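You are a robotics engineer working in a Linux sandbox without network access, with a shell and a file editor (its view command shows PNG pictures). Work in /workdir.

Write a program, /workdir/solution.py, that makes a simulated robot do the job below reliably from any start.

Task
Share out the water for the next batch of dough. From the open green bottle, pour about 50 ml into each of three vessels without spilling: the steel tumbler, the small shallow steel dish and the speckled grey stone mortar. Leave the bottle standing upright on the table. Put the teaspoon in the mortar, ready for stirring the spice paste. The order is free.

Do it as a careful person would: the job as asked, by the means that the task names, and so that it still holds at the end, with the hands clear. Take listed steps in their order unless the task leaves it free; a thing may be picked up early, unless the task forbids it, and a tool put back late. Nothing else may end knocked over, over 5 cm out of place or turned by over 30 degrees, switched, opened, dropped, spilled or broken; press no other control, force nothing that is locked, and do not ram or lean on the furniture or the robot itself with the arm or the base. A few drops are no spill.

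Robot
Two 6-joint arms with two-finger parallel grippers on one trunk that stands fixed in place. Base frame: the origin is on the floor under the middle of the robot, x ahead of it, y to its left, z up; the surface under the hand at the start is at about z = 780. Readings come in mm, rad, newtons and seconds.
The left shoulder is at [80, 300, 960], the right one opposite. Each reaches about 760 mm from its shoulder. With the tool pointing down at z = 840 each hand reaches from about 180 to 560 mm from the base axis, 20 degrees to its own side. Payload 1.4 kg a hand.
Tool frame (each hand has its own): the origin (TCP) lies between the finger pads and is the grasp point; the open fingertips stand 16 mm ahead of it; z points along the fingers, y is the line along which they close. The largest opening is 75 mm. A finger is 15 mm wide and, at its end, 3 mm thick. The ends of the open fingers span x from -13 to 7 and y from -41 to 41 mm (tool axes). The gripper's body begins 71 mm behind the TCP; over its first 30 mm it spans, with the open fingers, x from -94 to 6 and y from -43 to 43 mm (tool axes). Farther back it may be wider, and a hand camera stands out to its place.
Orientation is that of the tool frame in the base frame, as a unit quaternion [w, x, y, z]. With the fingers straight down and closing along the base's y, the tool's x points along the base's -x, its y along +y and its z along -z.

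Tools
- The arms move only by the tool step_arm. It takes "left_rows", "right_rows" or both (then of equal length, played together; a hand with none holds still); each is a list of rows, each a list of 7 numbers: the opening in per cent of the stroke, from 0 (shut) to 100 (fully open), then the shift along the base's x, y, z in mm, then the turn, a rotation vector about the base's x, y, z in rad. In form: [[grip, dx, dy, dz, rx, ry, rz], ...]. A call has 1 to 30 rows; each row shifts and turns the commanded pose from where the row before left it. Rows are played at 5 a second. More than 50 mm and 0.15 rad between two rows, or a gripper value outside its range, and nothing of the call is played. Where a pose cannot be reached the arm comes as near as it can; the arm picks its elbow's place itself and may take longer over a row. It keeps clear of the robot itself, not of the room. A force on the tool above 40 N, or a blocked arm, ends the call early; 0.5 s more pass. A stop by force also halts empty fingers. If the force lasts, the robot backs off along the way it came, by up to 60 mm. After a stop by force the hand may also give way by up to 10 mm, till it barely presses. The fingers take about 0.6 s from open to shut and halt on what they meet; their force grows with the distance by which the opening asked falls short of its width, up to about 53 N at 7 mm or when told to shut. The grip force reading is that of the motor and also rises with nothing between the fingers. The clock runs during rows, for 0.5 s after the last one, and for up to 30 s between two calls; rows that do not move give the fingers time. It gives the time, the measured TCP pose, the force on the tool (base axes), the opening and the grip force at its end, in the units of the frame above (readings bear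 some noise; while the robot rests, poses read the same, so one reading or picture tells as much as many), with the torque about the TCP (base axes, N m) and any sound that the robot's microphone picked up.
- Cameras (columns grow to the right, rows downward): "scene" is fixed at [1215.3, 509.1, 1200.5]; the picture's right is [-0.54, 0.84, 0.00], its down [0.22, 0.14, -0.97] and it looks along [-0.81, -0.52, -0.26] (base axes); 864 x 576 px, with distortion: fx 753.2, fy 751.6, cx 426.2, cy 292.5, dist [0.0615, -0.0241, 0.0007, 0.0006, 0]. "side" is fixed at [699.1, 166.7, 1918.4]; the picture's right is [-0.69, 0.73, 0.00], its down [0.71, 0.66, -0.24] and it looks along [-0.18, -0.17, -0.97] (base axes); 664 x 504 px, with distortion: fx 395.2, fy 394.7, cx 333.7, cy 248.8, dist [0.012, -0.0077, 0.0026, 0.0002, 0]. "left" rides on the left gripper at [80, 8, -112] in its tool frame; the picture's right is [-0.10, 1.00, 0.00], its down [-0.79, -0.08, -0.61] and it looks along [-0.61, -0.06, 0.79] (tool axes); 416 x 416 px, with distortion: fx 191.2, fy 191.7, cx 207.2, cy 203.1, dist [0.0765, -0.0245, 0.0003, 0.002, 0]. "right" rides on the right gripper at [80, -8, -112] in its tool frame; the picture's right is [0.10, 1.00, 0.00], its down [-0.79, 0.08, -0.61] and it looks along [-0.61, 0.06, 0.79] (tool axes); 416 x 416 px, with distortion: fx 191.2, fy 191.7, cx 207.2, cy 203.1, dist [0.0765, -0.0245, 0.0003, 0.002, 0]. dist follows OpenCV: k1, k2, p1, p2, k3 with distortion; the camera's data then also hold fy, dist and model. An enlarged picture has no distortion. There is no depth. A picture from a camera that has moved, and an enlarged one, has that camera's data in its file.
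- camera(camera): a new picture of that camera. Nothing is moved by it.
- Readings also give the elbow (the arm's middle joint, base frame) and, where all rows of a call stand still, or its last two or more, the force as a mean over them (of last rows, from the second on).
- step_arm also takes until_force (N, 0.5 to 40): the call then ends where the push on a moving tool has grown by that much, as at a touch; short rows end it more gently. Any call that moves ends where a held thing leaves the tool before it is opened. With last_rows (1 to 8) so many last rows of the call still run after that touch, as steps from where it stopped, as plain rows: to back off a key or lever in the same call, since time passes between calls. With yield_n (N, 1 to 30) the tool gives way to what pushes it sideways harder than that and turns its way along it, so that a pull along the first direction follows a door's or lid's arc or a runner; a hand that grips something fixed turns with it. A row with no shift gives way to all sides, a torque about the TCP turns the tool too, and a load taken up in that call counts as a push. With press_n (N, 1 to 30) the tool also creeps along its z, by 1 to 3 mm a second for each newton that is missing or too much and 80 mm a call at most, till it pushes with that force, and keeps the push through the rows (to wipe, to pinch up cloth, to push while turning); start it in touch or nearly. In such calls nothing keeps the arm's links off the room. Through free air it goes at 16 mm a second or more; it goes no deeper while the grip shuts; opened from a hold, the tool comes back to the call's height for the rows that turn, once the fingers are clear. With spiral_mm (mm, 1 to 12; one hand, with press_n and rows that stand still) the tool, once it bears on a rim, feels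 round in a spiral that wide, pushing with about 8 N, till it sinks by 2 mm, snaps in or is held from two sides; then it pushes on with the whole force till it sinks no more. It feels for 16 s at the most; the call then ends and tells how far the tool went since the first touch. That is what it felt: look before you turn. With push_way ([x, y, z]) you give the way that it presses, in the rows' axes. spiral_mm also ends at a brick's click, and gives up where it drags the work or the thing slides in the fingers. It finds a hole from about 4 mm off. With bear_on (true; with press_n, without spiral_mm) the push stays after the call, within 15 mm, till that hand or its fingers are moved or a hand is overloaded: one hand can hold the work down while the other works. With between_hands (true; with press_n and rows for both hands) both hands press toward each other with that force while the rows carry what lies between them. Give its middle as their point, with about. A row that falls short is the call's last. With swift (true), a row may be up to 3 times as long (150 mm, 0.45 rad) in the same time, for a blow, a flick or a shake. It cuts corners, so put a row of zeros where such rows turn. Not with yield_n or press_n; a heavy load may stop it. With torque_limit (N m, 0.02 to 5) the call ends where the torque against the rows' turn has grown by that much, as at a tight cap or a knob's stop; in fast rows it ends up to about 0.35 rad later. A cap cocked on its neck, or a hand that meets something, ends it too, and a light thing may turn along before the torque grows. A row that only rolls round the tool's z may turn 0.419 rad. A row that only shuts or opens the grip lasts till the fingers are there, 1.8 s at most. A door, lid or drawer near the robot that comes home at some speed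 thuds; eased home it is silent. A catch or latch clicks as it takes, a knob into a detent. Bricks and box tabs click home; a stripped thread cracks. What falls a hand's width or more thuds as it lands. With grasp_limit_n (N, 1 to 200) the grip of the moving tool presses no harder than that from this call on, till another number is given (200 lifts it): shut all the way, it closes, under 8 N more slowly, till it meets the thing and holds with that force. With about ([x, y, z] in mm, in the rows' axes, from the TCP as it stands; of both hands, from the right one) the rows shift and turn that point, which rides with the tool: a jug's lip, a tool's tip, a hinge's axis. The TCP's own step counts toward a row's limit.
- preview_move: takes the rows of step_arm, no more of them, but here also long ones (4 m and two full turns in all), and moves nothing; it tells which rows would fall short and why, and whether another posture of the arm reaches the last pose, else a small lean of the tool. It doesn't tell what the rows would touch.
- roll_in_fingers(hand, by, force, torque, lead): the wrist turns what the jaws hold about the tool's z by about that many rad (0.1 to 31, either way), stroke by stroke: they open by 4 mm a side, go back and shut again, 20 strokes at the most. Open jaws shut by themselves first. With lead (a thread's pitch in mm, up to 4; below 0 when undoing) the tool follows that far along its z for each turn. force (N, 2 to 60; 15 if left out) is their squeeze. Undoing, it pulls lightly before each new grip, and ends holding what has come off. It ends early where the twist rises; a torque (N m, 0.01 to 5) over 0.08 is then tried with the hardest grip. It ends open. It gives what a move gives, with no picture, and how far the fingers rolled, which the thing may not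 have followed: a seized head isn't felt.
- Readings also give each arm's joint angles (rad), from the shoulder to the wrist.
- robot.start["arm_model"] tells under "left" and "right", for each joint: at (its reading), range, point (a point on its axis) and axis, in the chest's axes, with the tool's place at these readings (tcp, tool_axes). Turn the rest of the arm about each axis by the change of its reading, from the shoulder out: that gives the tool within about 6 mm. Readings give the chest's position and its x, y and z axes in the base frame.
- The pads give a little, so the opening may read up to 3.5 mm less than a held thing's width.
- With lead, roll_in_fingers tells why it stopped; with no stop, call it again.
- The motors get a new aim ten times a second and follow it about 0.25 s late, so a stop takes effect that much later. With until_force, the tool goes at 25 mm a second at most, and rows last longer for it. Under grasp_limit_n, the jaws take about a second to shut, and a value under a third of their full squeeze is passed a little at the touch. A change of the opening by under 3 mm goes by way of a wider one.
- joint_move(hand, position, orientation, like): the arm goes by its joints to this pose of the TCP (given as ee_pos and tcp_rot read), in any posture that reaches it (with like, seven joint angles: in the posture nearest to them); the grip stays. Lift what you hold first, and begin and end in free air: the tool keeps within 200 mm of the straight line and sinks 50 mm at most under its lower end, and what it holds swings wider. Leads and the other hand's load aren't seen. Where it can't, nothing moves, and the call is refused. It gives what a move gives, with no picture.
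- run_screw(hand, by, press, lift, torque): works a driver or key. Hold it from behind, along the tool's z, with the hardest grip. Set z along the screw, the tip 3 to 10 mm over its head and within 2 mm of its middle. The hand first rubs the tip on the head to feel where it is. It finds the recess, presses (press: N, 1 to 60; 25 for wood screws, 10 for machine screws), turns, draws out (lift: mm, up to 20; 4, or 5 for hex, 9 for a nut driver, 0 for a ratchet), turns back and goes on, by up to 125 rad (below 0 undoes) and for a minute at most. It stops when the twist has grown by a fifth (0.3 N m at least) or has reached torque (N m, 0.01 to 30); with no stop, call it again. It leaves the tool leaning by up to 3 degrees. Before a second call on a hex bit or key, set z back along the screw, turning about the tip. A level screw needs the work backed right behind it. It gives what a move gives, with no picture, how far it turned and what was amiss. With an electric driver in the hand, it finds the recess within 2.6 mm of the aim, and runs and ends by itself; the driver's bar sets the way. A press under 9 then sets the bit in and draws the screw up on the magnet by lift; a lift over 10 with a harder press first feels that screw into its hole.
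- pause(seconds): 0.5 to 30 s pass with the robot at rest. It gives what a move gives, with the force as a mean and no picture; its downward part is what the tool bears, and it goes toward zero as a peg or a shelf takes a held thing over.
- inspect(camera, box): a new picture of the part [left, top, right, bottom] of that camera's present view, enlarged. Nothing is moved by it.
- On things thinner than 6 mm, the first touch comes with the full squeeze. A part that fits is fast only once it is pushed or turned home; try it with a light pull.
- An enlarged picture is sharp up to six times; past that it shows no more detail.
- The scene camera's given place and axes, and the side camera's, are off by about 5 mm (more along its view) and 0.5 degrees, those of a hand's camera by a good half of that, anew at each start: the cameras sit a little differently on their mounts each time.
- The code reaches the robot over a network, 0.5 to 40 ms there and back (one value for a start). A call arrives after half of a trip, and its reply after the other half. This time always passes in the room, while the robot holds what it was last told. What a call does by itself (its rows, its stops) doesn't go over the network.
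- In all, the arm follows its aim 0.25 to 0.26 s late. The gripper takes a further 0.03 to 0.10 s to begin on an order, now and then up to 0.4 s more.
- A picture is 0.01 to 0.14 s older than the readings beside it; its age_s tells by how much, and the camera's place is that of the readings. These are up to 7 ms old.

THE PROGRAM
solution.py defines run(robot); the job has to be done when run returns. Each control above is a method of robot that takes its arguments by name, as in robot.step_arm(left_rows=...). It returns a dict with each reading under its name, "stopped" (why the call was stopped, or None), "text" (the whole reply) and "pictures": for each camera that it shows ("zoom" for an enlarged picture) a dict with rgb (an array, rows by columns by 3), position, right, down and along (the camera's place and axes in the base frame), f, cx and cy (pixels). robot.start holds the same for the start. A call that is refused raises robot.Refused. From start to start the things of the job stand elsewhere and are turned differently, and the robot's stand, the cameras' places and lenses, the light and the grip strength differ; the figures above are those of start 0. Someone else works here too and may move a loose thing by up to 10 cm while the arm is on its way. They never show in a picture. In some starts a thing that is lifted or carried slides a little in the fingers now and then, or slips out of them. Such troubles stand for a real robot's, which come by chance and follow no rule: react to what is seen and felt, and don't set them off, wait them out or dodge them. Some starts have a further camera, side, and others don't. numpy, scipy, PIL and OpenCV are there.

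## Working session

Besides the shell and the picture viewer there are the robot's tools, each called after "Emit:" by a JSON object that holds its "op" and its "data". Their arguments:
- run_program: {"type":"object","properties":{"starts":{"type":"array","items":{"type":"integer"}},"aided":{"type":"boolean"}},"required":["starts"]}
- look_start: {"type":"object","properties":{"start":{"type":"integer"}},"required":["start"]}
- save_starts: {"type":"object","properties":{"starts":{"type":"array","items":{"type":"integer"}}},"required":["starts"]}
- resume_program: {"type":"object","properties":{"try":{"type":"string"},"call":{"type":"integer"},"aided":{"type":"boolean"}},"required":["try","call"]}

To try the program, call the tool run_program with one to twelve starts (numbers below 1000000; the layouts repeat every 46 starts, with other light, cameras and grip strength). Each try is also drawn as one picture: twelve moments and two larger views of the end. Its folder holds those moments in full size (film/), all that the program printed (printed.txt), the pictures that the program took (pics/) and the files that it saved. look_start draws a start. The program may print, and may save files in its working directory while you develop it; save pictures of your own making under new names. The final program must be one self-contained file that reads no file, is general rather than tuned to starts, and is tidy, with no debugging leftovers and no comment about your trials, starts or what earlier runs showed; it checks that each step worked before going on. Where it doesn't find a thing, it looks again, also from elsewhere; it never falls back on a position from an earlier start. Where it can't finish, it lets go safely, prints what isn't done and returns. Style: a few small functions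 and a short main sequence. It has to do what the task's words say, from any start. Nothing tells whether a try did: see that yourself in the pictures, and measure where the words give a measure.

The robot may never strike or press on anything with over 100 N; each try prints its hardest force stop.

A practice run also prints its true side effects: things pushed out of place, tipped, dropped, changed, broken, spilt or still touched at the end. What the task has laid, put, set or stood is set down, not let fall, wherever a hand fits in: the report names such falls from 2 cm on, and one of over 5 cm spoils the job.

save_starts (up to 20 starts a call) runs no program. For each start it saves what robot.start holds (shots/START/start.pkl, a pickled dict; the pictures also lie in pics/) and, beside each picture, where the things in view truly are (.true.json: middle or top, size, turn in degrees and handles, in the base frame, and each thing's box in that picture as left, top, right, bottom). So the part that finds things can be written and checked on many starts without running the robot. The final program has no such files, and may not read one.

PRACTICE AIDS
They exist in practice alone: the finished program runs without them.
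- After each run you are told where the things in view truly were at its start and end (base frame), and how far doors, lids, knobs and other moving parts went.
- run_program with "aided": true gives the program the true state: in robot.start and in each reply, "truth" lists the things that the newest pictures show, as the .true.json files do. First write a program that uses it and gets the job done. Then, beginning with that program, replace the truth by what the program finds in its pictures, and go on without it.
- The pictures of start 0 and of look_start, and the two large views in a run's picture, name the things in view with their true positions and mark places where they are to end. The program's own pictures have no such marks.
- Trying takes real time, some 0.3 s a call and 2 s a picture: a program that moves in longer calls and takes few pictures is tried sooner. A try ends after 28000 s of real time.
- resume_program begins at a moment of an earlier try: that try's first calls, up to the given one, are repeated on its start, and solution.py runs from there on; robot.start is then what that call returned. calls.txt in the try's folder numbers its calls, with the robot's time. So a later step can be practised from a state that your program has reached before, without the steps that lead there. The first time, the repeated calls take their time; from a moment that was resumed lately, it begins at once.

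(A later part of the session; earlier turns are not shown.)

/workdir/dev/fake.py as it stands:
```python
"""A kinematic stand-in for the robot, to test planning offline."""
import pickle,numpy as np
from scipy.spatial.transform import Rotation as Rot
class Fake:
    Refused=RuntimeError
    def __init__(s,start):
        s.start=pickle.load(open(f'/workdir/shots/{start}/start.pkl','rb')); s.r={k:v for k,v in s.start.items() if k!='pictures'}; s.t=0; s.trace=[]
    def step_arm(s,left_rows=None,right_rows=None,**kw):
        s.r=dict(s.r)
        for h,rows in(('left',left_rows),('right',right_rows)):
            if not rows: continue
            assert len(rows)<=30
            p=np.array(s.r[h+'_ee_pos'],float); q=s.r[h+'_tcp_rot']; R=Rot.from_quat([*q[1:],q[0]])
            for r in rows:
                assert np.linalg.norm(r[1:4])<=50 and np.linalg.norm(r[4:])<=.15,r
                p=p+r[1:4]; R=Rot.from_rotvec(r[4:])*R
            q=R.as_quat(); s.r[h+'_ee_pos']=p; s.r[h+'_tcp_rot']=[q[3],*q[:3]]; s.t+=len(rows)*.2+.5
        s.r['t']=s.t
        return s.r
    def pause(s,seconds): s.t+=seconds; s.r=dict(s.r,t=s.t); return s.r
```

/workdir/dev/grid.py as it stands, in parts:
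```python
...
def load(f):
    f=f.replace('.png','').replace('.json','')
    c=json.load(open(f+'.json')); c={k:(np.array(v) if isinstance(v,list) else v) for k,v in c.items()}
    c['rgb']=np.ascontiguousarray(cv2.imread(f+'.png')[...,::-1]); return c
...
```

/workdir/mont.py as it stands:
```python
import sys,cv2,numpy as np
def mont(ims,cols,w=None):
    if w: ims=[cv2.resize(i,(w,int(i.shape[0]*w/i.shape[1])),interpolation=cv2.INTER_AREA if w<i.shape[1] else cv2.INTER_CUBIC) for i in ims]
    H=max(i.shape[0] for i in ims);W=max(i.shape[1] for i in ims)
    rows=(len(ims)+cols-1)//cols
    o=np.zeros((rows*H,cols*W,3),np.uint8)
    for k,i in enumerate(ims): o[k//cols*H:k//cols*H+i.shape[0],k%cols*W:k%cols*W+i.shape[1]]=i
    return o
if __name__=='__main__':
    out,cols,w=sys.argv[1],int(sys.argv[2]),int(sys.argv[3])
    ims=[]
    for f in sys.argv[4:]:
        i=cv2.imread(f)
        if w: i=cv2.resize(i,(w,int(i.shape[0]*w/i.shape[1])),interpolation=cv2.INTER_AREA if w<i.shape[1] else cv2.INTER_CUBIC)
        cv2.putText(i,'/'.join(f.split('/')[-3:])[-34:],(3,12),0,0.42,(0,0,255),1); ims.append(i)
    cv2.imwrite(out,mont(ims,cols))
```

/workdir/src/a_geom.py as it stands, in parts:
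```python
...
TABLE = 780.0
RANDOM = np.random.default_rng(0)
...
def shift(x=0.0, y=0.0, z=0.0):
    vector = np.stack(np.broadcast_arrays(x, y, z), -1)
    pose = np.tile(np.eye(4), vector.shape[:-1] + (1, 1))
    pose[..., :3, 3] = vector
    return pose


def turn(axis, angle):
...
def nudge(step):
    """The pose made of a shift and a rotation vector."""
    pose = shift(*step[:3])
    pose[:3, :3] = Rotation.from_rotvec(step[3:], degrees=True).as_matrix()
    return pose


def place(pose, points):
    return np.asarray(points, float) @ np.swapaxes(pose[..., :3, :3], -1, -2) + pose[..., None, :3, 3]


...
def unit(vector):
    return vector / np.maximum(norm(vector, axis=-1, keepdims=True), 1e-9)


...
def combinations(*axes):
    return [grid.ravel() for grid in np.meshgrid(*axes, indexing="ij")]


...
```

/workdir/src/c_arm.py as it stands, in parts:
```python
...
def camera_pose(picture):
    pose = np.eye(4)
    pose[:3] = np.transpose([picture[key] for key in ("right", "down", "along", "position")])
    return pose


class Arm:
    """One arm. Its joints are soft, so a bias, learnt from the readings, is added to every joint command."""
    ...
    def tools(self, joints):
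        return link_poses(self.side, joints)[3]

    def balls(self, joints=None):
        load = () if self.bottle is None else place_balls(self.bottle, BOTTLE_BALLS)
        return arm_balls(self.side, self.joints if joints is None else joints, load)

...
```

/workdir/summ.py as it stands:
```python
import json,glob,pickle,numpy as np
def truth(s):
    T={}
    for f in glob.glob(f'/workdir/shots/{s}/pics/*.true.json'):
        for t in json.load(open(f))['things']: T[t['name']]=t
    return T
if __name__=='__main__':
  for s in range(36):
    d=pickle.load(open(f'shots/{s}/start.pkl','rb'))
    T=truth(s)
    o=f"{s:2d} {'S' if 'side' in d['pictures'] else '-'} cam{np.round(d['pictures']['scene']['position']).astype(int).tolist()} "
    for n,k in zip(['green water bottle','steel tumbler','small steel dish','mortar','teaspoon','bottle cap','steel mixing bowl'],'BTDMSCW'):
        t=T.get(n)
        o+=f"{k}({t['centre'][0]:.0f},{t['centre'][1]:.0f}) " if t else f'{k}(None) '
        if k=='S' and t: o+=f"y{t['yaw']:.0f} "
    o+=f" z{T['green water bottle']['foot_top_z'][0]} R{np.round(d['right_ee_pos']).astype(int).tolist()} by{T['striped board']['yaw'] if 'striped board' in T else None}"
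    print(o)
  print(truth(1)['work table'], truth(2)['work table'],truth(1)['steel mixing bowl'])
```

View /workdir/v/a.png

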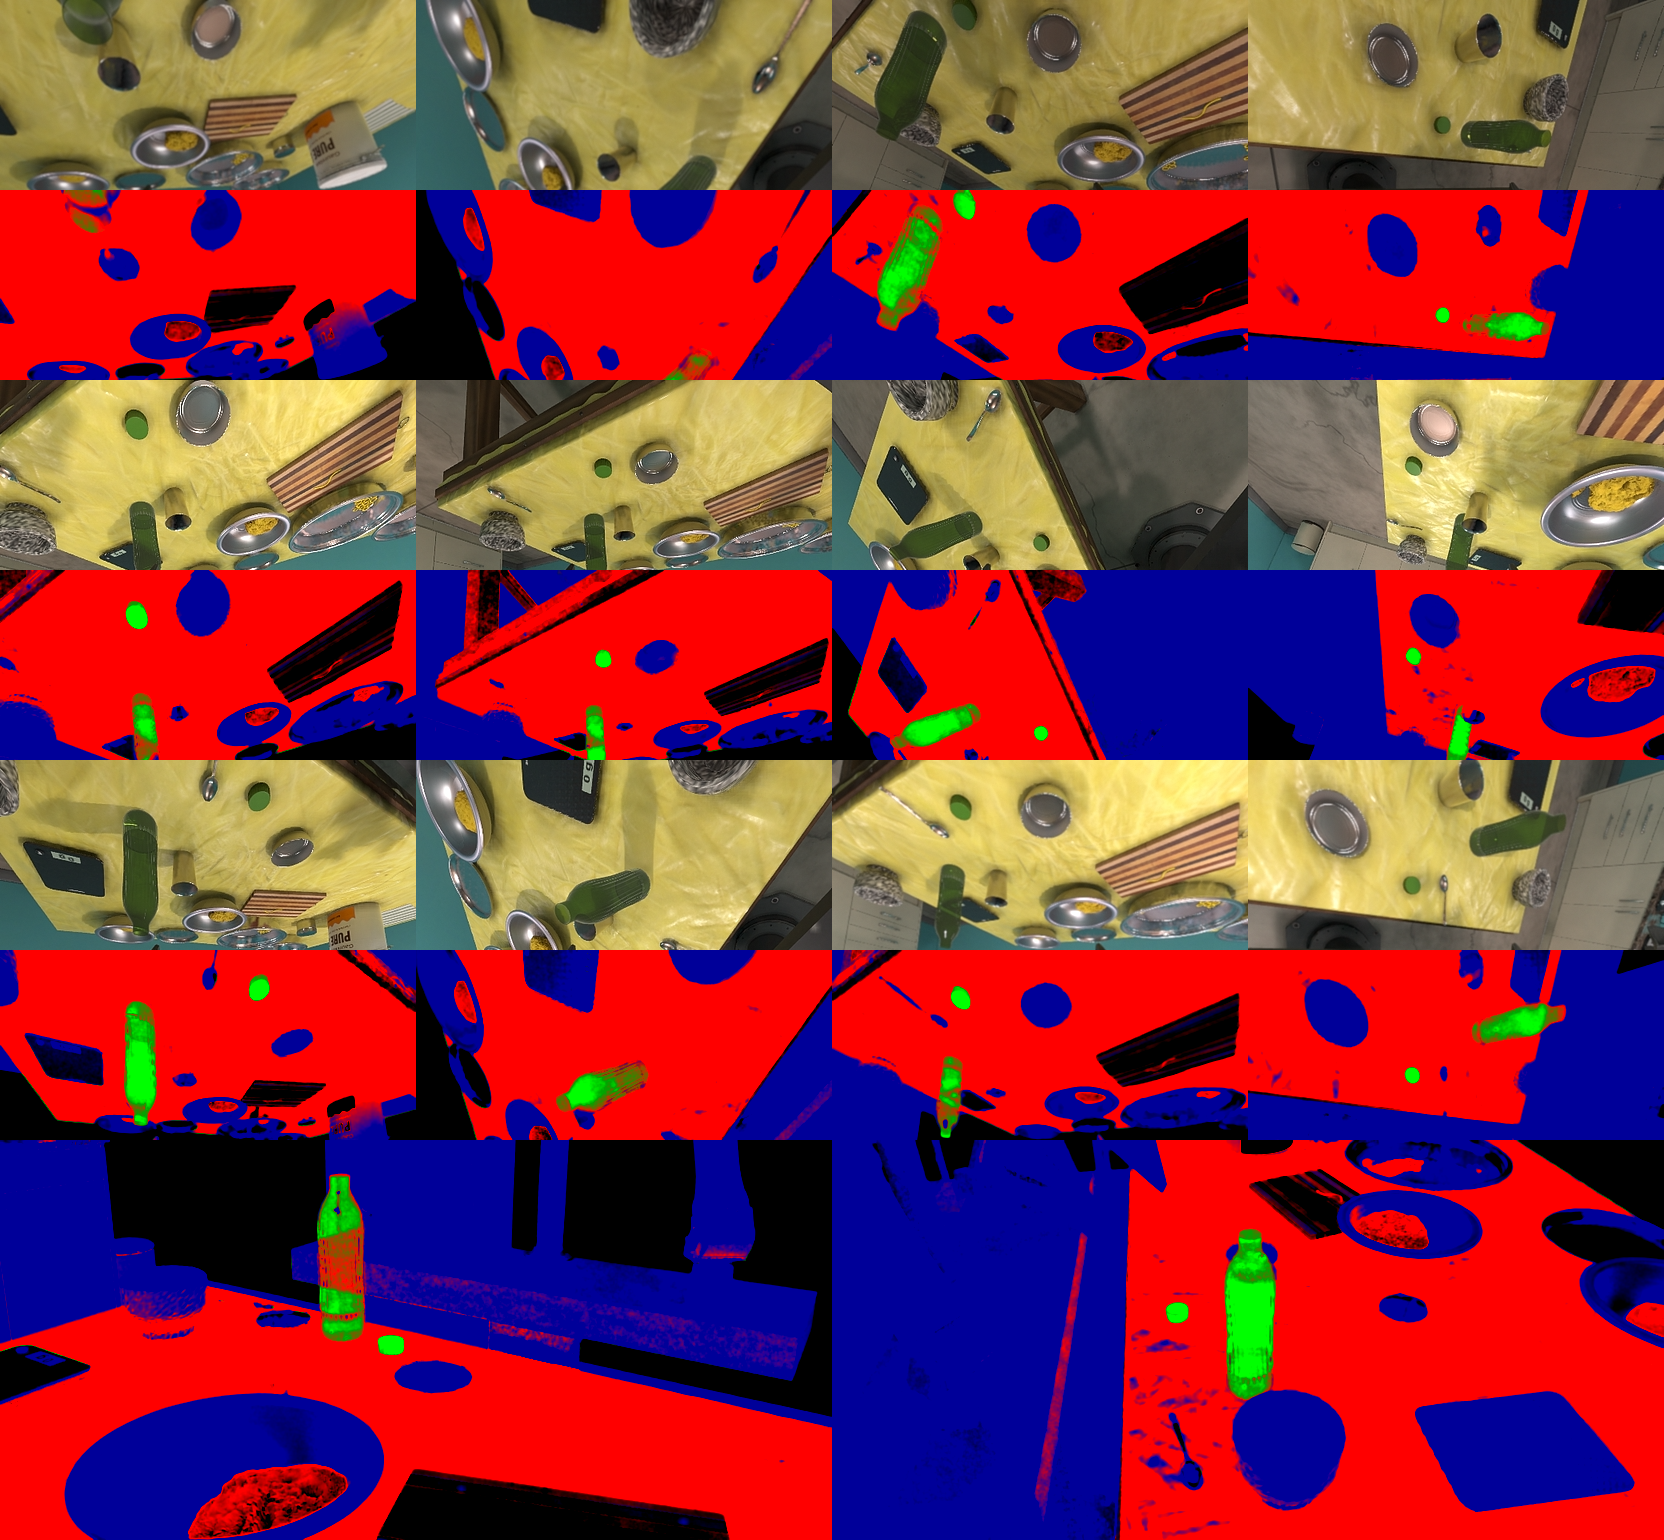

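```bash
cd /workdir/src && cat > d_see.py <<'E'

# ---------------------------------------------------------------- pictures and outlines

def ramp(value, zero, one):
    return np.clip((value - zero) / (one - zero), 0, 1)


def blur(image, sigma):
    return cv2.GaussianBlur(image, (0, 0), sigma)


def colours(rgb):
    """Brightness, redness and yellowness, on a log scale so that shadows change the first alone."""
    red, green, blue = np.moveaxis(np.log(blur(rgb.astype(np.float32), 0.6) + 6), -1, 0)
    return green, red - green, green - blue


def cloth_tint(rgb):
    light, red, yellow = colours(rgb)
    cloth = (yellow > 0.4) & (np.abs(red - 0.06) < 0.12) & (light > 4.7)
    return np.array([np.median(red[cloth]), np.median(yellow[cloth])]) if cloth.sum() > 500 else np.array([0.06, 0.6])


class View:
    """A picture with its camera, its maps of stuff and edges, and how far off its given pose may be."""

    def __init__(self, picture, tint, by_hand, pixel):
        self.given = self.pose = camera_pose(picture)
        self.f, self.centre = picture["f"], np.array([picture["cx"], picture["cy"]])
        self.doubt = np.array([6, 6, 6, 2.5, 2.5, 2.5] if by_hand else [4, 4, 6, 0.4, 0.4, 0.4])
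        light, red, yellow = colours(picture["rgb"])
        red, yellow = red - tint[0], yellow - tint[1]
        self.image = np.dstack([light, 2.5 * red, 1.5 * yellow]).astype(np.float32)
        grey = ramp(yellow, -0.22, -0.4) * ramp(red, -0.45, -0.25)
        grain = np.sqrt(blur((light - blur(light, 2 * pixel)) ** 2, 2 * pixel))
        self.stuff = {"cloth": ramp(yellow, -0.4, -0.22) * ramp(np.abs(red - 0.02), 0.16, 0.08),
                      "green": ramp(red, -0.05, -0.16) * ramp(yellow, -0.45, -0.28),
                      "steel": grey, "stone": grey * ramp(grain, 0.03, 0.1)}
        smooth = blur(self.image, 0.7 * pixel)
        slope = (np.gradient(smooth, axis=1) + 1j * np.gradient(smooth, axis=0)) * pixel
        self.edges = (slope ** 2).sum(-1) / ((np.abs(slope) ** 2).sum(-1) + 0.04 ** 2)
        self.edges = blur(self.edges.real, 0.6 * pixel) + 1j * blur(self.edges.imag, 0.6 * pixel)
        self.clear = np.ones(light.shape, np.uint8)
        if by_hand:
            self.clear[max(0, int(self.centre[1] - 0.19 * self.f)):] = 0

    def hide(self, balls):
        """Leave out what these balls cover."""
        depths = place(inv(self.pose), balls[:, :3])[:, 2]
        for pixel, radius, depth in zip(self.project(balls[:, :3]), balls[:, 3], depths):
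            if depth > radius + 20:
                cv2.circle(self.clear, tuple(np.rint(pixel).astype(int).tolist()), int(radius * self.f / depth), 0, -1)

    def project(self, points, pose=None):
        local = place(inv(self.pose if pose is None else pose), points)
        return self.centre + self.f * local[..., :2] / np.maximum(local[..., 2:], 1.0)

    def sample(self, image, pixels):
        return ndimage.map_coordinates(image, [pixels[..., 1], pixels[..., 0]], order=1, cval=0)


class Shape:
    """A round thing, given by its profile of (height, radius) and by the stuff that fills its outline."""

    def __init__(self, profile, stuff, shiny=False):
        self.heights, self.radii = np.transpose(profile).astype(float)
        self.height, self.radius, self.stuff, self.shiny = self.heights[-1], self.radii.max(), stuff, shiny
        side = np.arange(self.heights[0] + 5, self.height - 2, 9.0)
        foot, rim = (np.arange(0, 360, 520 / radius) for radius in self.radii[[0, -1]])
        self.part = np.repeat([0, 1, 2, 3], [len(side), len(side), len(foot), len(rim)])
        self.z = np.r_[side, side, foot * 0 + self.heights[0], rim * 0 + self.height]
        self.angle = np.radians(np.r_[side * 0, side * 0, foot, rim])
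        self.r = np.interp(self.z, self.heights, self.radii)
        low, high = np.maximum(self.z - 3, self.heights[0]), np.minimum(self.z + 3, self.height)
        self.slope = (np.interp(high, self.heights, self.radii) - np.interp(low, self.heights, self.radii)) / (high - low)

    def outline(self, eye):
        """Points of the outline, their outward normals and which of them show, all in the thing's frame."""
        x, y, z = np.moveaxis(eye[..., None, :], -1, 0)
        graze = (self.r - self.slope * (self.z - z)) / np.maximum(np.hypot(x, y), 1)
        on_side = self.part < 2
        offset = np.where(on_side, np.arccos(np.clip(graze, -1, 1)) * (1 - 2 * self.part), self.angle)
        cos, sin = np.cos(np.arctan2(y, x) + offset), np.sin(np.arctan2(y, x) + offset)
        points = np.stack([self.r * cos, self.r * sin, self.z + 0 * cos], -1)
        along = np.stack([np.where(on_side, self.slope * cos, -sin), np.where(on_side, self.slope * sin, cos), on_side + 0 * cos], -1)
        normals = unit(np.cross(along, points - eye[..., None, :]))
        middle = np.where(self.shiny & (self.part == 3), self.height, self.height / 2)[:, None] * [0, 0, 1]
        normals *= np.sign((normals * (points - middle)).sum(-1, keepdims=True))
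        crease = (np.cos(offset) > graze) != np.where(self.part == 2, z < self.z, z > self.z)
        return points, normals, np.where(on_side, np.abs(graze) < 0.97, crease | (self.shiny & (self.part == 3)))


SHAPES = {
    "bottle": Shape([(2, 33.5), (10, 36.3), (43, 36.1), (73, 35.2), (103, 34.5), (133, 35.3), (173, 36.4), (193, 35),
                     (203, 32.3), (213, 28.5), (223, 22.6), (233, 16.7), (236, 16.3), (254, 16.3)], "green"),
    "tumbler": Shape([(1, 28), (85, 33.5), (94, 36)], "steel", shiny=True),
    "dish": Shape([(1, 41), (24, 47.5), (30, 50)], "steel", shiny=True),
    "mortar": Shape([(2, 43), (10, 43), (25, 52), (40, 60), (55, 63.5), (87, 64)], "stone"),
}


def outline_in(view, shape, poses):
    """The outline's points in the base frame, their pixels, their normals in the picture (as complex numbers,
    in pixels to the mm) and which of them can be seen."""
    local = inv(view.pose) @ poses
    points, normals, shown = shape.outline(inv(local)[..., :3, 3])
    seen, normals = place(local, points), normals @ np.swapaxes(local[..., :2, :3], -1, -2)
    depth = np.maximum(seen[..., 2], 1.0)
    pixels = view.centre + view.f * seen[..., :2] / depth[..., None]
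    return points, pixels, unit(normals) * (view.f / depth)[..., None], shown


def likeness(view, shape, pixels, normals, shown):
    """How well a picture bears out an outline: about 1 for a full, clear match and 0 for none."""
    weight = shown * view.sample(view.clear, pixels)
    direction = unit(normals) @ [1, -1j]
    edge = (view.sample(view.edges, pixels) * direction ** 2).real
    stuff = view.stuff[shape.stuff]
    inside = (view.sample(stuff, pixels - 6 * normals) + view.sample(stuff, pixels - 13 * normals)) / 2
    filled = weight * ((shape.part == 3) | (not shape.shiny))
    contrast = (filled * (inside - 0.7 * view.sample(stuff, pixels + 6 * normals))).sum(-1) / np.maximum(filled.sum(-1), 4)
    sharp = (weight * edge).sum(-1) / np.maximum(weight.sum(-1), 0.7 * shown.sum(-1) + 1e-6)
    return np.maximum(sharp, 0) * (0.35 + np.clip(contrast, -0.35, 0.75))
E
cat > ../dev/lib.py <<'E'
import os; os.environ['OPENBLAS_NUM_THREADS']='1'; os.environ.setdefault('MALLOC_TRIM_THRESHOLD_','1000000000')
import sys,glob,pickle,time; sys.path.insert(0,'/workdir/dev'); sys.path.insert(0,'/workdir')
import ctypes; ctypes.CDLL('libc.so.6').mallopt(-1,2**30); ctypes.CDLL('libc.so.6').mallopt(-3,2**25)
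from mont import mont
from summ import truth
for f in sorted(glob.glob('/workdir/src/[a-z]_*.py')): exec(compile(open(f).read(),f,'exec'))
np.set_printoptions(precision=2,suppress=True,linewidth=200)
NAMES={'bottle':'green water bottle','tumbler':'steel tumbler','dish':'small steel dish','mortar':'mortar','spoon':'teaspoon'}
def true_poses(s):
    T=truth(s); return {k:shift(*T[n]['centre'][:2],TABLE)@turn('z',T[n]['yaw'] if k=='spoon' else 0) for k,n in NAMES.items()}
def draw(v,rgb,poses,k=1):
    im=cv2.resize(rgb[...,::-1],None,fx=k,fy=k,interpolation=cv2.INTER_CUBIC)
    for n,p in poses.items():
        if n not in SHAPES: continue
        _,px,nr,sh=outline_in(v,SHAPES[n],p)
        for q in px[sh]:
            if np.abs(q).max()<5000: cv2.circle(im,tuple(np.rint((q+.5)*k-.5).astype(int).tolist()),1,(0,0,255),-1)
    return im
E
cat > ../dev/t_err.py <<'E'
from lib import *
def score(v,P,poses):
    out=0
    keep=v.pose
    for n in SHAPES:
        rel=keep@inv(poses)@P[n]
        _,px,nr,sh=outline_in(v,SHAPES[n],rel); out=out+likeness(v,SHAPES[n],px,nr,sh)
    return out
ims=[]
for s in range(12):
    o=pickle.load(open(f'/workdir/runs/009_start{s}/survey.pkl','rb')); P=true_poses(s); line=''
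    for d in o[:9]:
        hand=d['name'] in('left','right')
        v=View(d['pic'],cloth_tint(d['pic']['rgb']),hand,1 if hand else 1.3)
        best=np.zeros(6)
        for sp,n in((1,1500),(.4,300),(.15,200),(.06,200)):
            c=best+RANDOM.normal(size=(n,6))*v.doubt*sp*[.7,.7,.7,1.2,1.2,1.2]; c[0]=best
            T=shift(*c[:,:3].T); T[:,:3,:3]=Rotation.from_rotvec(c[:,3:],degrees=True).as_matrix()
            sc=score(v,P,v.given@T)-.01*((c/v.doubt)**2).sum(1); best=c[sc.argmax()]
        v.pose=v.given@nudge(best)
        line+=f"{np.round(best[3:],1)}".replace('  ',' ')+f'{sc.max():.1f} '
        if s in(0,5,7): ims.append(draw(v,d['pic']['rgb'],P)[:190] if hand else None)
    print(s,line)
cv2.imwrite('/workdir/v/a.png',mont([i for i in ims if i is not None],4))
E
cd ../dev; time python3 t_err.py
```

```text
0 [-4.5 1.  3.3]1.5 [-4.3 -0.6 3.3]2.2 [-0.6 -5.5 2.2]1.3 [-1.2 -4.3 0.9]1.6 [1.5 0.1 2.4]2.8 [ 1.5 -1.  2. ]2.7 [-0.7 -2.8 0.9]3.1 [-1.9 1.1 -0.2]0.0 [ 0.2 0.1 -0.4]3.1 
1 [-1.7 0.4 1. ]2.5 [-2.8 -0.2 0.4]2.9 [ 0.8 -2.1 0.4]1.6 [-0.4 -1.8 -0.6]1.9 [ 0.4 -0.3 0.7]3.1 [-0.8 -0.  0.2]2.9 [-0.2 0.4 -0. ]3.2 [0. 0. 0.]0.0 [ 0.1 -0.3 -0.1]3.2 
2 [ 0.6 -3.1 1.3]3.0 [ 0.9 -2.9 1. ]2.8 [0.6 2.4 0.6]1.0 [ 1.2 -0.7 3.5]1.7 [1.7 0.2 0.4]2.4 [ 0.1 -0.3 -0.1]2.0 [-0.9 -0.6 -1.6]0.9 [-2.  0.7 0.9]0.0 [ 0. -0.5 -0.5]3.0 
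3 [-0.2 0.  1.6]2.2 [-0. -0.4 1.9]2.1 [-0.7 -0.8 0.8]1.3 [-0.7 -1.  0.6]1.9 [ 3.1 1.8 -1. ]2.9 [ 2.2 0.5 -1.6]2.9 [-0.7 -2.5 -3.8]2.4 [-1.6 -1.3 0.8]0.1 [ 0. -0.5 -0.5]3.0 
4 [ 3.6 0.1 -0.4]1.9 [2.6 0.9 0.7]3.1 [-0.8 1.2 0.7]1.2 [-1.4 1.8 0.9]1.3 [ 4.4 2.4 -3.5]2.5 [ 3.7 0.5 -4.2]2.0 [-1.2 -2.2 -5.5]2.1 [-1.4 -2. -0.2]0.9 [ 0.2 -0.2 0.4]3.0 
5 [-1.3 0.1 -1.2]2.6 [-2.  0.8 -1.2]2.5 [ 0.9 -0.9 -0.3]0.9 [ 0.3 0.3 -2.4]1.6 [-2.2 0.7 -0.5]2.1 [-2.5 1.1 0.2]2.8 [1.4 1.8 0.6]2.9 [ 0.2 0.6 -1.2]0.6 [ 0.4 -0.5 -0.3]3.1 
6 [-0.7 -2.1 0.8]2.4 [-1.3 -1.4 1.7]2.7 [ 1.9 0.7 -0.1]1.0 [ 1.4 -1.3 1.6]2.6 [-3.7 0.  0.7]2.6 [-5.1 -0.2 1.6]2.5 [0.6 3.3 2.5]2.0 [0.2 2.6 1.1]0.7 [-0.2 -0.1 -0.1]2.8 
7 [-0.1 -2.5 1. ]2.2 [-0.6 -2.1 1.2]2.7 [0.4 1. 0.1]1.8 [-0.2 -0.7 2. ]1.7 [ 1.2 -1.9 0.7]3.1 [-0.1 -2.6 -0. ]2.8 [-2.5 -1.7 1.5]2.6 [0. 0. 0.]0.0 [-0.2 0.6 0.3]3.2 
8 [-0.9 2. -0. ]2.4 [-2.8 2.1 0.2]2.9 [-1.2 -2.2 -1.9]0.9 [-0.8 -2.2 -3.4]2.5 [2. 2.1 2.2]2.9 [2.1 1.4 1.9]2.4 [ 1.2 -3.3 -1.3]2.6 [ 0.5 -2.4 1.4]0.5 [ 0.1 -0.4 0.4]2.9 
9 [-0.3 2. -1.2]2.1 [-1.3 1.6 -0.3]2.4 [-1.1 0.5 -1.6]1.7 [-0.8 0.7 -2.7]1.4 [-1.1 2.5 -1.6]2.7 [-1.  2.1 -2. ]2.3 [ 0.6 1.1 -2.7]2.2 [0. 0. 0.]0.0 [-0.2 -0.1 0. ]2.5 
10 [-0.2 -1.4 1.9]2.9 [-2. -1.5 1. ]2.8 [ 1.1 -0.2 3.1]1.3 [ 1. -0.4 2.6]1.5 [-0.1 1.5 0. ]2.7 [-0.6 1.5 0.8]2.6 [ 0.5 -0.6 -0.8]2.8 [ 0.1 0.2 -0.5]0.4 [ 0.  0. -0.1]3.2 
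11 [-2.9 1.3 3.2]1.4 [-5.3 -0.2 4.1]1.7 [-1.5 -4.3 -0.3]1.1 [-0.9 -3.8 1. ]1.1 [ 1.6 -1.  1.2]2.6 [ 0.7 -2.1 1.1]2.4 [-0.8 -1.7 1.3]2.5 [-1.1 -0.9 0.8]0.7 [0.1 0.4 0.7]2.9 
real	2m12.114s
user	2m7.173s
sys	0m0.619s
```

View /workdir/v/a.png

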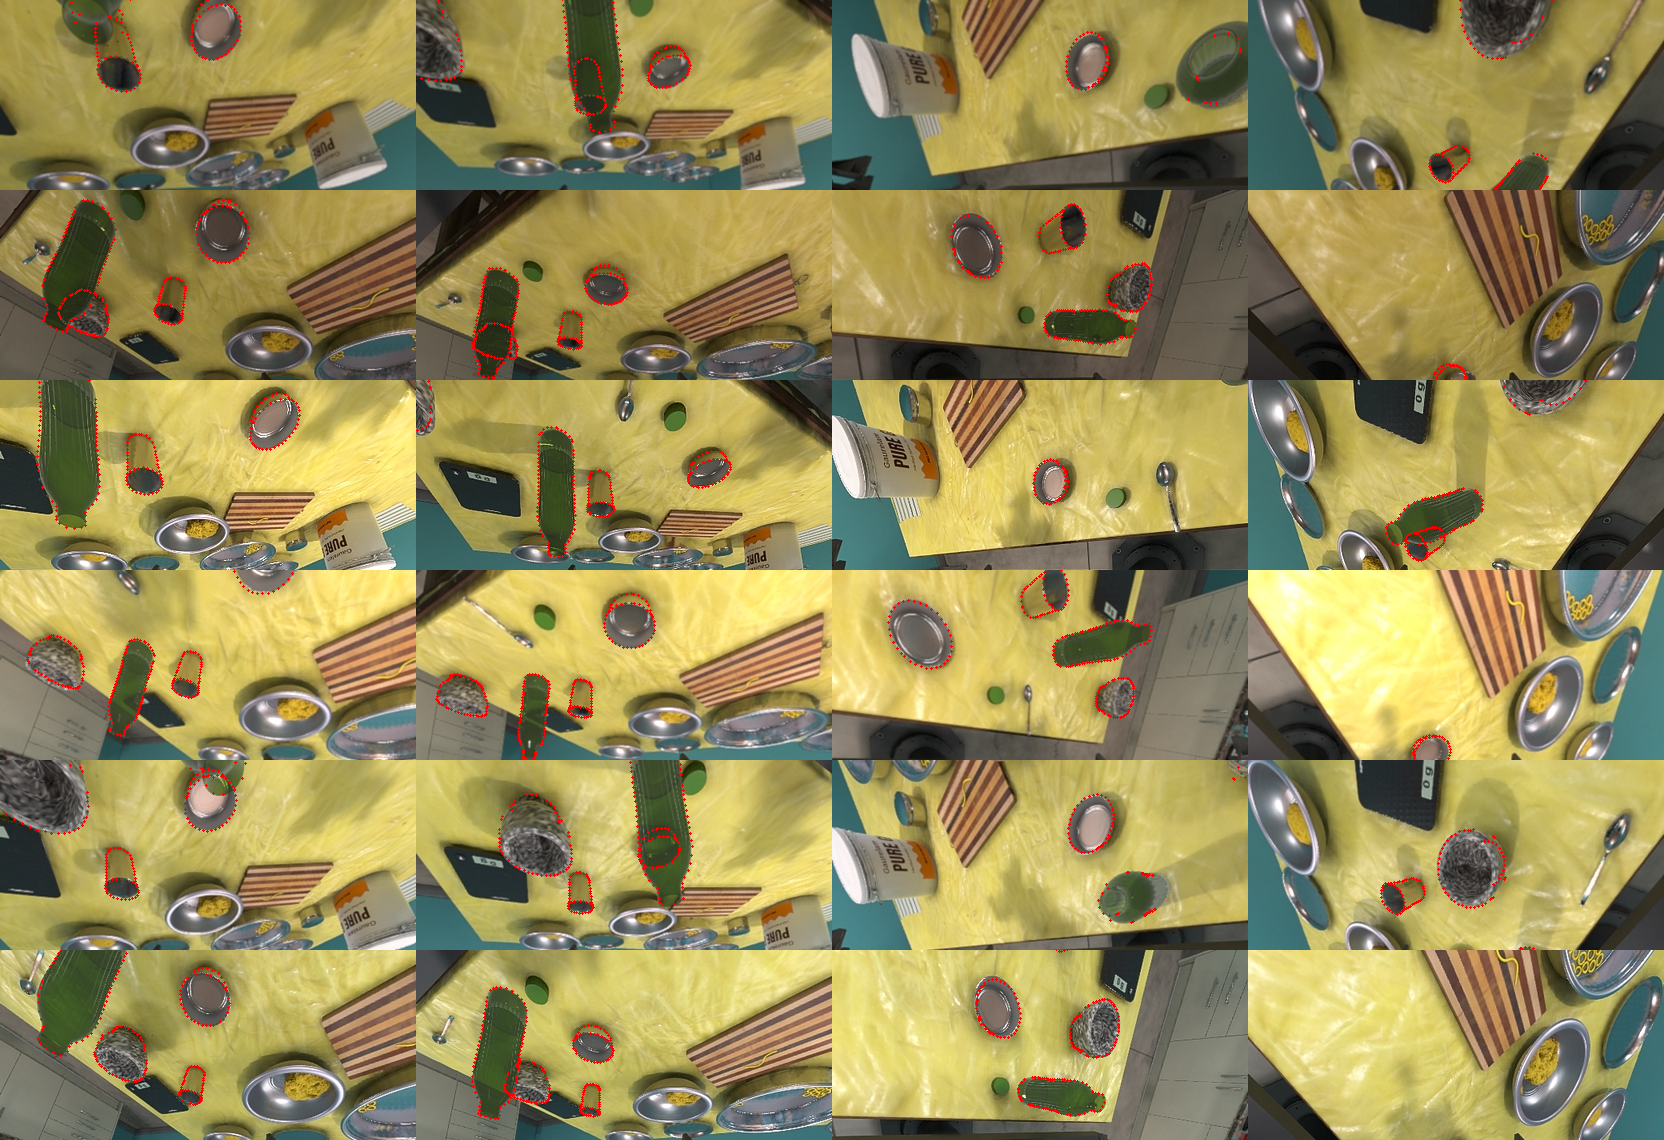

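```bash
cd /workdir/src && cat > d_see.py <<'E'

# ---------------------------------------------------------------- pictures and outlines

def ramp(value, zero, one):
    return np.clip((value - zero) / (one - zero), 0, 1)


def blur(image, sigma):
    return cv2.GaussianBlur(image, (0, 0), sigma)


def sample(image, pixels):
    flat = np.clip(pixels, -9, 9999).astype(np.float32).reshape(-1, pixels.shape[-2], 2)
    return cv2.remap(image, flat, None, cv2.INTER_LINEAR).reshape(pixels.shape[:-1] + image.shape[2:])


def colours(rgb):
    """Brightness, redness and yellowness, on a log scale so that shadows change the first alone."""
    red, green, blue = np.moveaxis(np.log(blur(rgb.astype(np.float32), 0.6) + 6), -1, 0)
    return green, red - green, green - blue


def cloth_tint(rgb):
    light, red, yellow = colours(rgb)
    cloth = (yellow > 0.4) & (np.abs(red - 0.06) < 0.12) & (light > 4.7)
    return (float(np.median(red[cloth])), float(np.median(yellow[cloth]))) if cloth.sum() > 500 else (0.06, 0.6)


class View:
    """A picture with its camera and with maps of its edges and of the stuff that it shows.
    pixel is the size of the finest detail that counts; arm is the arm that carries the camera, if any."""

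    def __init__(self, picture, tint, pixel, arm=None):
        self.pose, self.arm, self.pixel = camera_pose(picture), arm, pixel
        self.f, self.centre = picture["f"], np.array([picture["cx"], picture["cy"]])
        self.doubt = (4, 4, 6, 0.4, 0.4, 0.4)
        light, red, yellow = colours(picture["rgb"])
        red, yellow = red - tint[0], yellow - tint[1]
        self.image = np.dstack([light, 2.5 * red, 1.5 * yellow])
        grey = ramp(yellow, -0.22, -0.4) * ramp(red, -0.45, -0.25)
        grain = np.sqrt(blur((light - blur(light, 2 * pixel)) ** 2, 2 * pixel))
        self.stuff = {"cloth": ramp(yellow, -0.4, -0.22) * ramp(np.abs(red - 0.02), 0.16, 0.08),
                      "green": ramp(red, -0.05, -0.16) * ramp(yellow, -0.45, -0.28),
                      "steel": grey, "stone": grey * ramp(grain, 0.03, 0.1)}
        down, right = np.gradient(blur(self.image, 0.7 * pixel) * pixel, axis=(0, 1))
        tensor = np.dstack([(right ** 2 - down ** 2).sum(-1), (2 * right * down).sum(-1)])
        self.edges = blur(tensor / ((right ** 2 + down ** 2).sum(-1, keepdims=True) + 0.04 ** 2), 0.6 * pixel)
        self.clear = np.ones_like(light)
        if arm:
            self.joints, self.pose, self.doubt = arm.joints, arm.tool @ arm.mount, (3, 3, 3, 0.8, 0.8, 0.8)
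            self.clear[max(0, int(self.centre[1] - 0.19 * self.f)):] = 0

    def hide(self, balls):
        """Leave out what these balls cover."""
        depths = place(inv(self.pose), balls[:, :3])[:, 2]
        for pixel, radius, depth in zip(self.project(balls[:, :3]), balls[:, 3], depths):
            if depth > radius + 20:
                cv2.circle(self.clear, np.rint(pixel).astype(int).tolist(), int(radius * self.f / depth), 0, -1)

    def project(self, points):
        local = place(inv(self.pose), points)
        return self.centre + self.f * local[..., :2] / np.maximum(local[..., 2:], 1.0)


class Thing:
    """A round thing: its profile of (height, radius), the stuff that fills its outline, and its pose."""

    def __init__(self, profile, stuff):
        heights, radii = np.transpose(profile).astype(float)
        self.height, self.radius, self.stuff, self.pose = heights[-1], radii.max(), stuff, None
        self.doubt = (60, 60, 0, 0, 0, 0)
        side = np.arange(heights[0] + 5, self.height - 2, 9.0)
        foot, rim = (np.arange(0, 2 * np.pi, 9 / radius) for radius in radii[[0, -1]])
        part = np.repeat([0, 1, 2, 3], [len(side), len(side), len(foot), len(rim)])
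        self.flank, self.foot, self.bright_rim = np.choose(part, [1, -1, 0, 0]), part == 2, (part == 3) & (stuff == "steel")
        self.z, self.angle = np.r_[side, side, foot * 0 + heights[0], rim * 0 + self.height], np.r_[side * 0, side * 0, foot, rim]
        low, high = np.maximum(self.z - 3, heights[0]), np.minimum(self.z + 3, self.height)
        self.r = np.interp(self.z, heights, radii)
        self.slope = (np.interp(high, heights, radii) - np.interp(low, heights, radii)) / (high - low)

    def outline(self, view, poses):
        """Points of the outline (thing's frame), their pixels, their outward normals in the picture
        (pixels to the mm) and a weight for how well each can be seen."""
        local = inv(view.pose) @ poses
        eye = inv(local)[..., None, :3, 3]
        graze = (self.r - self.slope * (self.z - eye[..., 2])) / np.maximum(np.hypot(eye[..., 0], eye[..., 1]), 1)
        offset = self.angle + self.flank * np.arccos(np.clip(graze, -1, 1))
        angle = np.arctan2(eye[..., 1], eye[..., 0]) + offset
        cos, sin, side = np.cos(angle), np.sin(angle), self.flank != 0
        points = np.stack([self.r * cos, self.r * sin, self.z + 0 * cos], -1)
        along = np.stack([np.where(side, self.slope * cos, -sin), np.where(side, self.slope * sin, cos), side + 0 * cos], -1)
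        normals = np.cross(along, points - eye)
        middle = np.where(self.bright_rim, self.height, self.height / 2)[:, None] * [0, 0, 1]
        normals *= np.sign((normals * (points - middle)).sum(-1, keepdims=True))
        crease = (np.cos(offset) > graze) != (self.foot == (eye[..., 2] < self.z))
        seen = place(local, points)
        scale = view.f / np.maximum(seen[..., 2:], 1.0)
        normals = unit(normals @ np.swapaxes(local[..., :2, :3], -1, -2)) * scale
        return points, view.centre + scale * seen[..., :2], normals, np.where(side, np.abs(graze) < 0.97, crease | self.bright_rim)

    def likeness(self, view, poses):
        """How well a picture bears out the thing at each pose: near 1 for a full, clear match."""
        _, pixels, normals, shown = self.outline(view, poses)
        weight = shown * sample(view.clear, pixels)
        (x, y), (straight, diagonal) = np.moveaxis(unit(normals), -1, 0), np.moveaxis(sample(view.edges, pixels), -1, 0)
        sharp = (weight * (straight * (x * x - y * y) + diagonal * 2 * x * y)).sum(-1)
        sharp /= np.maximum(weight.sum(-1), 0.7 * shown.sum(-1) + 1e-6)
        deep, inside, outside = (sample(view.stuff[self.stuff], pixels + out * normals) for out in (-13, -6, 6))
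        weight = weight * (self.bright_rim if self.bright_rim.any() else 1)
        contrast = (weight * ((deep + inside) / 2 - 0.7 * outside)).sum(-1) / np.maximum(weight.sum(-1), 8)
        return np.maximum(sharp, 0) * np.clip(0.3 + contrast, 0, 1) + 0.1 * contrast

    def edge_offsets(self, view, pixels, normals, reach):
        """How far out from each outline point (mm) the picture's edge lies, and how distinct it is."""
        steps = np.linspace(-reach, reach, 25)
        line = pixels[:, None] + steps[:, None] * normals[:, None]
        across, wide = unit(normals)[:, None] * 0.7 * view.pixel, 3 * normals[:, None]
        change = norm(sample(view.image, line + across) - sample(view.image, line - across), axis=-1)
        contrast = sample(view.stuff[self.stuff], line - wide) - sample(view.stuff[self.stuff], line + wide)
        score = change * (0.4 + np.maximum(contrast, 0)) * np.exp(-0.7 * (steps / reach) ** 2) * sample(view.clear, line + wide)
        return steps[score.argmax(1)], ramp(score.max(1), 0.01, 0.08)


def make_things():
    return {"bottle": Thing([(2, 33.5), (10, 36.3), (43, 36.1), (73, 35.2), (103, 34.5), (133, 35.3), (173, 36.4), (193, 35),
                             (203, 32.3), (213, 28.5), (223, 22.6), (233, 16.7), (236, 16.3), (254, 16.3)], "green"),
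            "tumbler": Thing([(1, 28), (85, 33.5), (94, 36)], "steel"),
            "dish": Thing([(1, 41), (24, 47.5), (30, 50)], "steel"),
            "mortar": Thing([(2, 43), (10, 43), (25, 52), (40, 60), (55, 63.5), (87, 64)], "stone")}


def twist(before, after):
    """The small motion between two poses, as a shift of the base origin and a rotation vector."""
    change = after @ inv(before)
    return np.r_[change[:3, 3], Rotation.from_matrix(change[:3, :3]).as_rotvec()]


def adjust(sightings, reach=5.0, joint_doubt=None):
    """Fit the poses of things and cameras to the edges in the pictures, each within its doubt.
    sightings holds (view, thing, the thing's rough pose as that view shows it).
    With joint_doubt the zero errors of the arms' joints are fitted too and returned."""
    bodies = list({id(body): body for sighting in sightings for body in sighting[:2]}.values())
    arms = list({body.arm for body in bodies if getattr(body, "arm", None)}) if joint_doubt is not None else []
    given, count = {body: body.pose for body in bodies}, 6 * (len(bodies) + len(arms))

    def pose_of(body, values):
        pose, own = given[body], 6 * bodies.index(body)
        if getattr(body, "arm", None) in arms:
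            shared = 6 * (len(bodies) + arms.index(body.arm))
            pose = body.arm.tools(body.joints + values[shared:shared + 6] * joint_doubt) @ body.arm.mount
        return pose @ nudge(values[own:own + 6] * body.doubt)

    levers = {body: np.transpose([100 * twist(given[body], pose_of(body, step)) for step in np.eye(count) / 100]) for body in bodies}
    values = np.zeros(count)
    for stage, search in enumerate((reach, reach, reach / 2, 2.5)):
        matches = []
        for view, thing, rough in sightings:
            points, pixels, normals, shown = thing.outline(view, thing.pose if stage else rough)
            offsets, distinct = thing.edge_offsets(view, pixels, normals, search)
            matches.append((view, thing, points, pixels + offsets[:, None] * normals, normals, shown * distinct))
        for tolerance in (1.5, 1.5, 1.0) if stage else (30, 10, 4, 2):
            matrix, vector = np.eye(count), -values
            for view, thing, points, targets, normals, weight in matches:
                points = place(thing.pose, points)
                pixels, scale = view.project(points), norm(normals, axis=1) + 1e-9
                miss = ((targets - pixels) * normals).sum(1) / scale ** 2
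                plane = np.c_[normals, -((pixels - view.centre) * normals).sum(1) / view.f] @ view.pose[:3, :3].T / scale[:, None]
                rows = np.c_[plane, np.cross(points, plane)] @ (levers[thing] - levers[view])
                noise = np.hypot(0.8, view.pixel * 0.7 / scale)
                weight = weight / (noise ** 2 + (miss / tolerance) ** 2) / 3
                matrix, vector = matrix + (rows.T * weight) @ rows, vector + (rows.T * weight) @ miss
            values = values + np.linalg.solve(matrix, vector)
            for body in bodies:
                body.pose = pose_of(body, values)
    return {arm: values[6 * (len(bodies) + k):][:6] * joint_doubt for k, arm in enumerate(arms)}


def sight_angle(view, points, point):
    eye = view.pose[:3, 3]
    return np.degrees(norm(unit(points - eye) - unit(point - eye), axis=-1))


def candidates(view, thing, spots):
    """The best few of the spots on the table for a standing thing in one picture: (likeness, pose)."""
    ring = np.array([(np.cos(angle), np.sin(angle), 0) for angle in np.arange(8) * np.pi / 4]) * thing.radius
    top = np.array([0, 0, thing.height])
    core = top * np.linspace(0.1, 0.9, 8)[:, None] if thing.stuff == "green" else top + 0.6 * ring
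    inside, outside = (sample(view.stuff[thing.stuff] * view.clear, view.project(spots[:, None] + offsets)).mean(-1)
                       for offsets in (core, core.mean(0) + 1.4 * ring))
    promise = inside - 0.7 * outside
    spots = spots[np.argsort(-promise)[:min(1200, max(1, np.count_nonzero(promise > 0.08)))]]
    scores, found = thing.likeness(view, shift(*spots.T)), []
    while len(found) < 3 and scores.max() > 0.15:
        best = spots[scores.argmax()]
        near = best + np.transpose(combinations(*[np.arange(-8, 9, 2)] * 2, [0]))
        fine = thing.likeness(view, shift(*near.T))
        found.append((fine.max(), near[fine.argmax()]))
        scores[norm(spots - best, axis=1) < 60] = 0
    return found


def locate(views, thing, spots, slack):
    """Set a standing thing where most views agree, within slack degrees for a hand's camera; return its sightings."""
    middle, votes, choices = np.array([0, 0, 0.7 * thing.height]), np.zeros(len(spots)), []
    for view in views:
        found = candidates(view, thing, spots)
        if found:
            support = np.array([score ** 2 * np.exp(-0.5 * (sight_angle(view, spots + middle, spot + middle) / (slack if view.arm else 1.5)) ** 2)
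                                for score, spot in found])
            votes += support.max(0)
            choices.append((view, found, support))
    best = votes.argmax()
    thing.pose, thing.votes = shift(*spots[best]), votes[best]
    return [(view, thing, shift(*found[support[:, best].argmax()][1])) for view, found, support in choices if support[:, best].max() > 0.06]
E
python3 - <<'E'
s=open('../dev/lib.py').read()
s=s[:s.index('def draw')]+'''def draw(v,rgb,things,k=1):
    im=cv2.resize(rgb[...,::-1],None,fx=k,fy=k,interpolation=cv2.INTER_CUBIC)
    for t in things:
        _,px,nr,sh=t.outline(v,t.pose)
        for q in px[sh]:
            if np.abs(q).max()<5000: cv2.circle(im,tuple(np.rint((q+.5)*k-.5).astype(int).tolist()),1,(0,0,255),-1)
    return im
from fake import Fake
def survey_views(s,keep=lambda k,d:d['name']!='side',run='009'):
    o=pickle.load(open(glob.glob(f'/workdir/runs/{run}_start{s}/survey.pkl')[0],'rb')); f=Fake(s); arms={n:Arm(f,n) for n in('left','right')}; views=[]
    for k,d in enumerate(o):
        if not keep(k,d): continue
        a=arms.get(d['name'])
        if a:
            T=d['tool'][a.name]; q=Rotation.from_matrix(T[:3,:3]).as_quat(); a.reading={a.name+'_ee_pos':T[:3,3],a.name+'_tcp_rot':[q[3],*q[:3]]}
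        v=View(d['pic'],cloth_tint(d['pic']['rgb']),1 if a else 1.3,a); v.rgb=d['pic']['rgb']
        for n,b in d['balls'].items():
            if n!=d['name']: v.hide(b)
        views.append(v)
    return views,arms
'''
open('../dev/lib.py','w').write(s)
E
cat > ../dev/t_loc.py <<'E'
from lib import *
X,Y=combinations(np.arange(200,900,6.),np.arange(-620,621,6.)); SP=np.c_[X,Y,X*0+TABLE][np.hypot(X-60,np.abs(Y)-300)<830]
for s in range(12):
    views,arms=survey_views(s); P=true_poses(s); t0=time.time()
    th=make_things(); S=[x for t in th.values() for x in locate(views,t,SP,4)]
    e0={n:(t.pose-P[n])[:2,3] for n,t in th.items()}; t1=time.time()
    off=adjust(S,joint_doubt=np.array([.7,.7,.7,2.5,2.5,2.5]))
    print(s,' '.join(f"{n[0]} {t.votes:.1f}/{sum(x[1] is t for x in S)} {norm(e0[n]):.0f} {np.round((t.pose-P[n])[:2,3]).astype(int)}" for n,t in th.items()),f'{t1-t0:.1f} {time.time()-t1:.1f}',*[f'{a.name[0]}{np.round(v,1)}' for a,v in off.items()])
E
cd ../dev; time python3 t_loc.py
```

```text
0 b 4.5/6 22 [11 -2] t 3.0/6 11 [12  0] d 4.5/7 18 [9 0] m 0.9/3 15 [13 -3] 5.4 0.5 l[ 0.4  1.2  0.4 -0.4 -0.4  2.2] r[ 0.3 -1.2 -0.9 -2.1 -0.7  2.7]
1 b 4.4/6 5 [ 4 -4] t 3.2/6 16 [ 5 -4] d 5.4/7 6 [ 4 -1] m 3.6/7 7 [ 5 -3] 5.5 0.6 l[ 0.2  0.2 -0.8  0.4 -0.3 -0.1] r[-0.1 -0.9 -0.6 -0.4  0.1  0.7]
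2 b 3.7/6 26 [-1 -2] t 2.7/5 13 [-2 -2] d 5.1/7 11 [-2 -1] m 1.2/5 35 [-1 -2] 5.2 0.7 r[-0.2 -0.7 -0.4  1.8  1.5  2.7] l[0.  0.7 0.4 0.3 0.6 0.3]
3 b 5.0/8 9 [-1  0] t 2.3/5 12 [1 0] d 4.9/7 17 [-2  1] m 0.7/5 8 [ 1 -2] 6.8 1.1 r[ 0.2 -0.7 -0.8  1.1 -0.4  1.5] l[ 0.4  0.7  0.4  2.1 -0.2 -1.1]
4 b 3.2/7 14 [-7 -2] t 2.6/5 25 [-3  0] d 4.3/8 28 [-8  2] m 1.0/5 13 [-2 -4] 7.1 1.2 r[-0.   0.2  0.4  2.2 -0.6 -1.4] l[ 0.3 -0.3 -0.6  4.6  0.8 -3.4]
5 b 3.8/7 12 [ 8 -1] t 3.5/7 17 [8 0] d 5.0/7 13 [7 2] m 1.1/5 12 [ 5 -1] 7.2 1.2 l[-0.2 -0.2 -0.4 -1.4 -1.1 -0.5] r[ 0.4 -0.5 -0.9 -0.5  1.2 -0.3]
6 b 4.3/7 5 [ 9 -3] t 2.2/5 12 [10 -5] d 4.5/7 31 [9 0] m 2.1/3 8 [ 7 -5] 6.4 0.7 l[ 0.1 -0.9 -0.8 -2.3 -0.2  0.6] r[-0.2  0.1 -0.7 -0.4  1.3  2.2]
7 b 4.9/6 9 [1 1] t 4.0/6 18 [3 3] d 4.6/6 12 [1 3] m 3.2/7 13 [3 1] 5.4 0.6 r[-0.3 -0.7 -0.2  0.6  0.5  1.5] l[-0.1  0.7 -0.1  0.4  1.5  1.7]
8 b 4.7/7 18 [3 2] t 1.6/3 16 [4 3] d 5.4/8 20 [0 4] m 1.7/6 24 [3 1] 5.6 0.6 l[ 0.1  0.4  0.1  1.3 -2.1  0.8] r[ 0.3 -0.7 -0.6 -0.6 -1.7 -1.2]
9 b 4.2/7 9 [5 2] t 2.8/6 25 [5 2] d 4.6/7 14 [4 4] m 0.9/4 19 [4 1] 6.9 1.2 l[ 0.2  0.2 -0.5 -0.2 -1.3 -2.6] r[ 0.1 -0.8 -0.8  0.6 -1.5 -1.8]
10 b 5.2/7 3 [ 2 -4] t 4.2/7 5 [ 2 -5] d 3.9/7 14 [ 2 -3] m 2.5/7 6 [ 2 -6] 7.2 1.1 r[-0.2 -0.7 -0.3  0.5  1.   2.2] l[ 0.2 -0.3 -0.8  0.9 -1.   0.1]
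11 b 4.1/7 16 [3 1] t 1.6/4 20 [7 3] d 3.1/5 6 [3 3] m 1.1/5 8 [7 1] 7.1 1.1 r[-0.1 -1.7 -1.1 -0.9 -1.7  3. ] l[ 0.2  0.6 -0.4  0.8  0.5  2.3]
real	1m38.203s
user	1m38.155s
sys	0m2.337s
```

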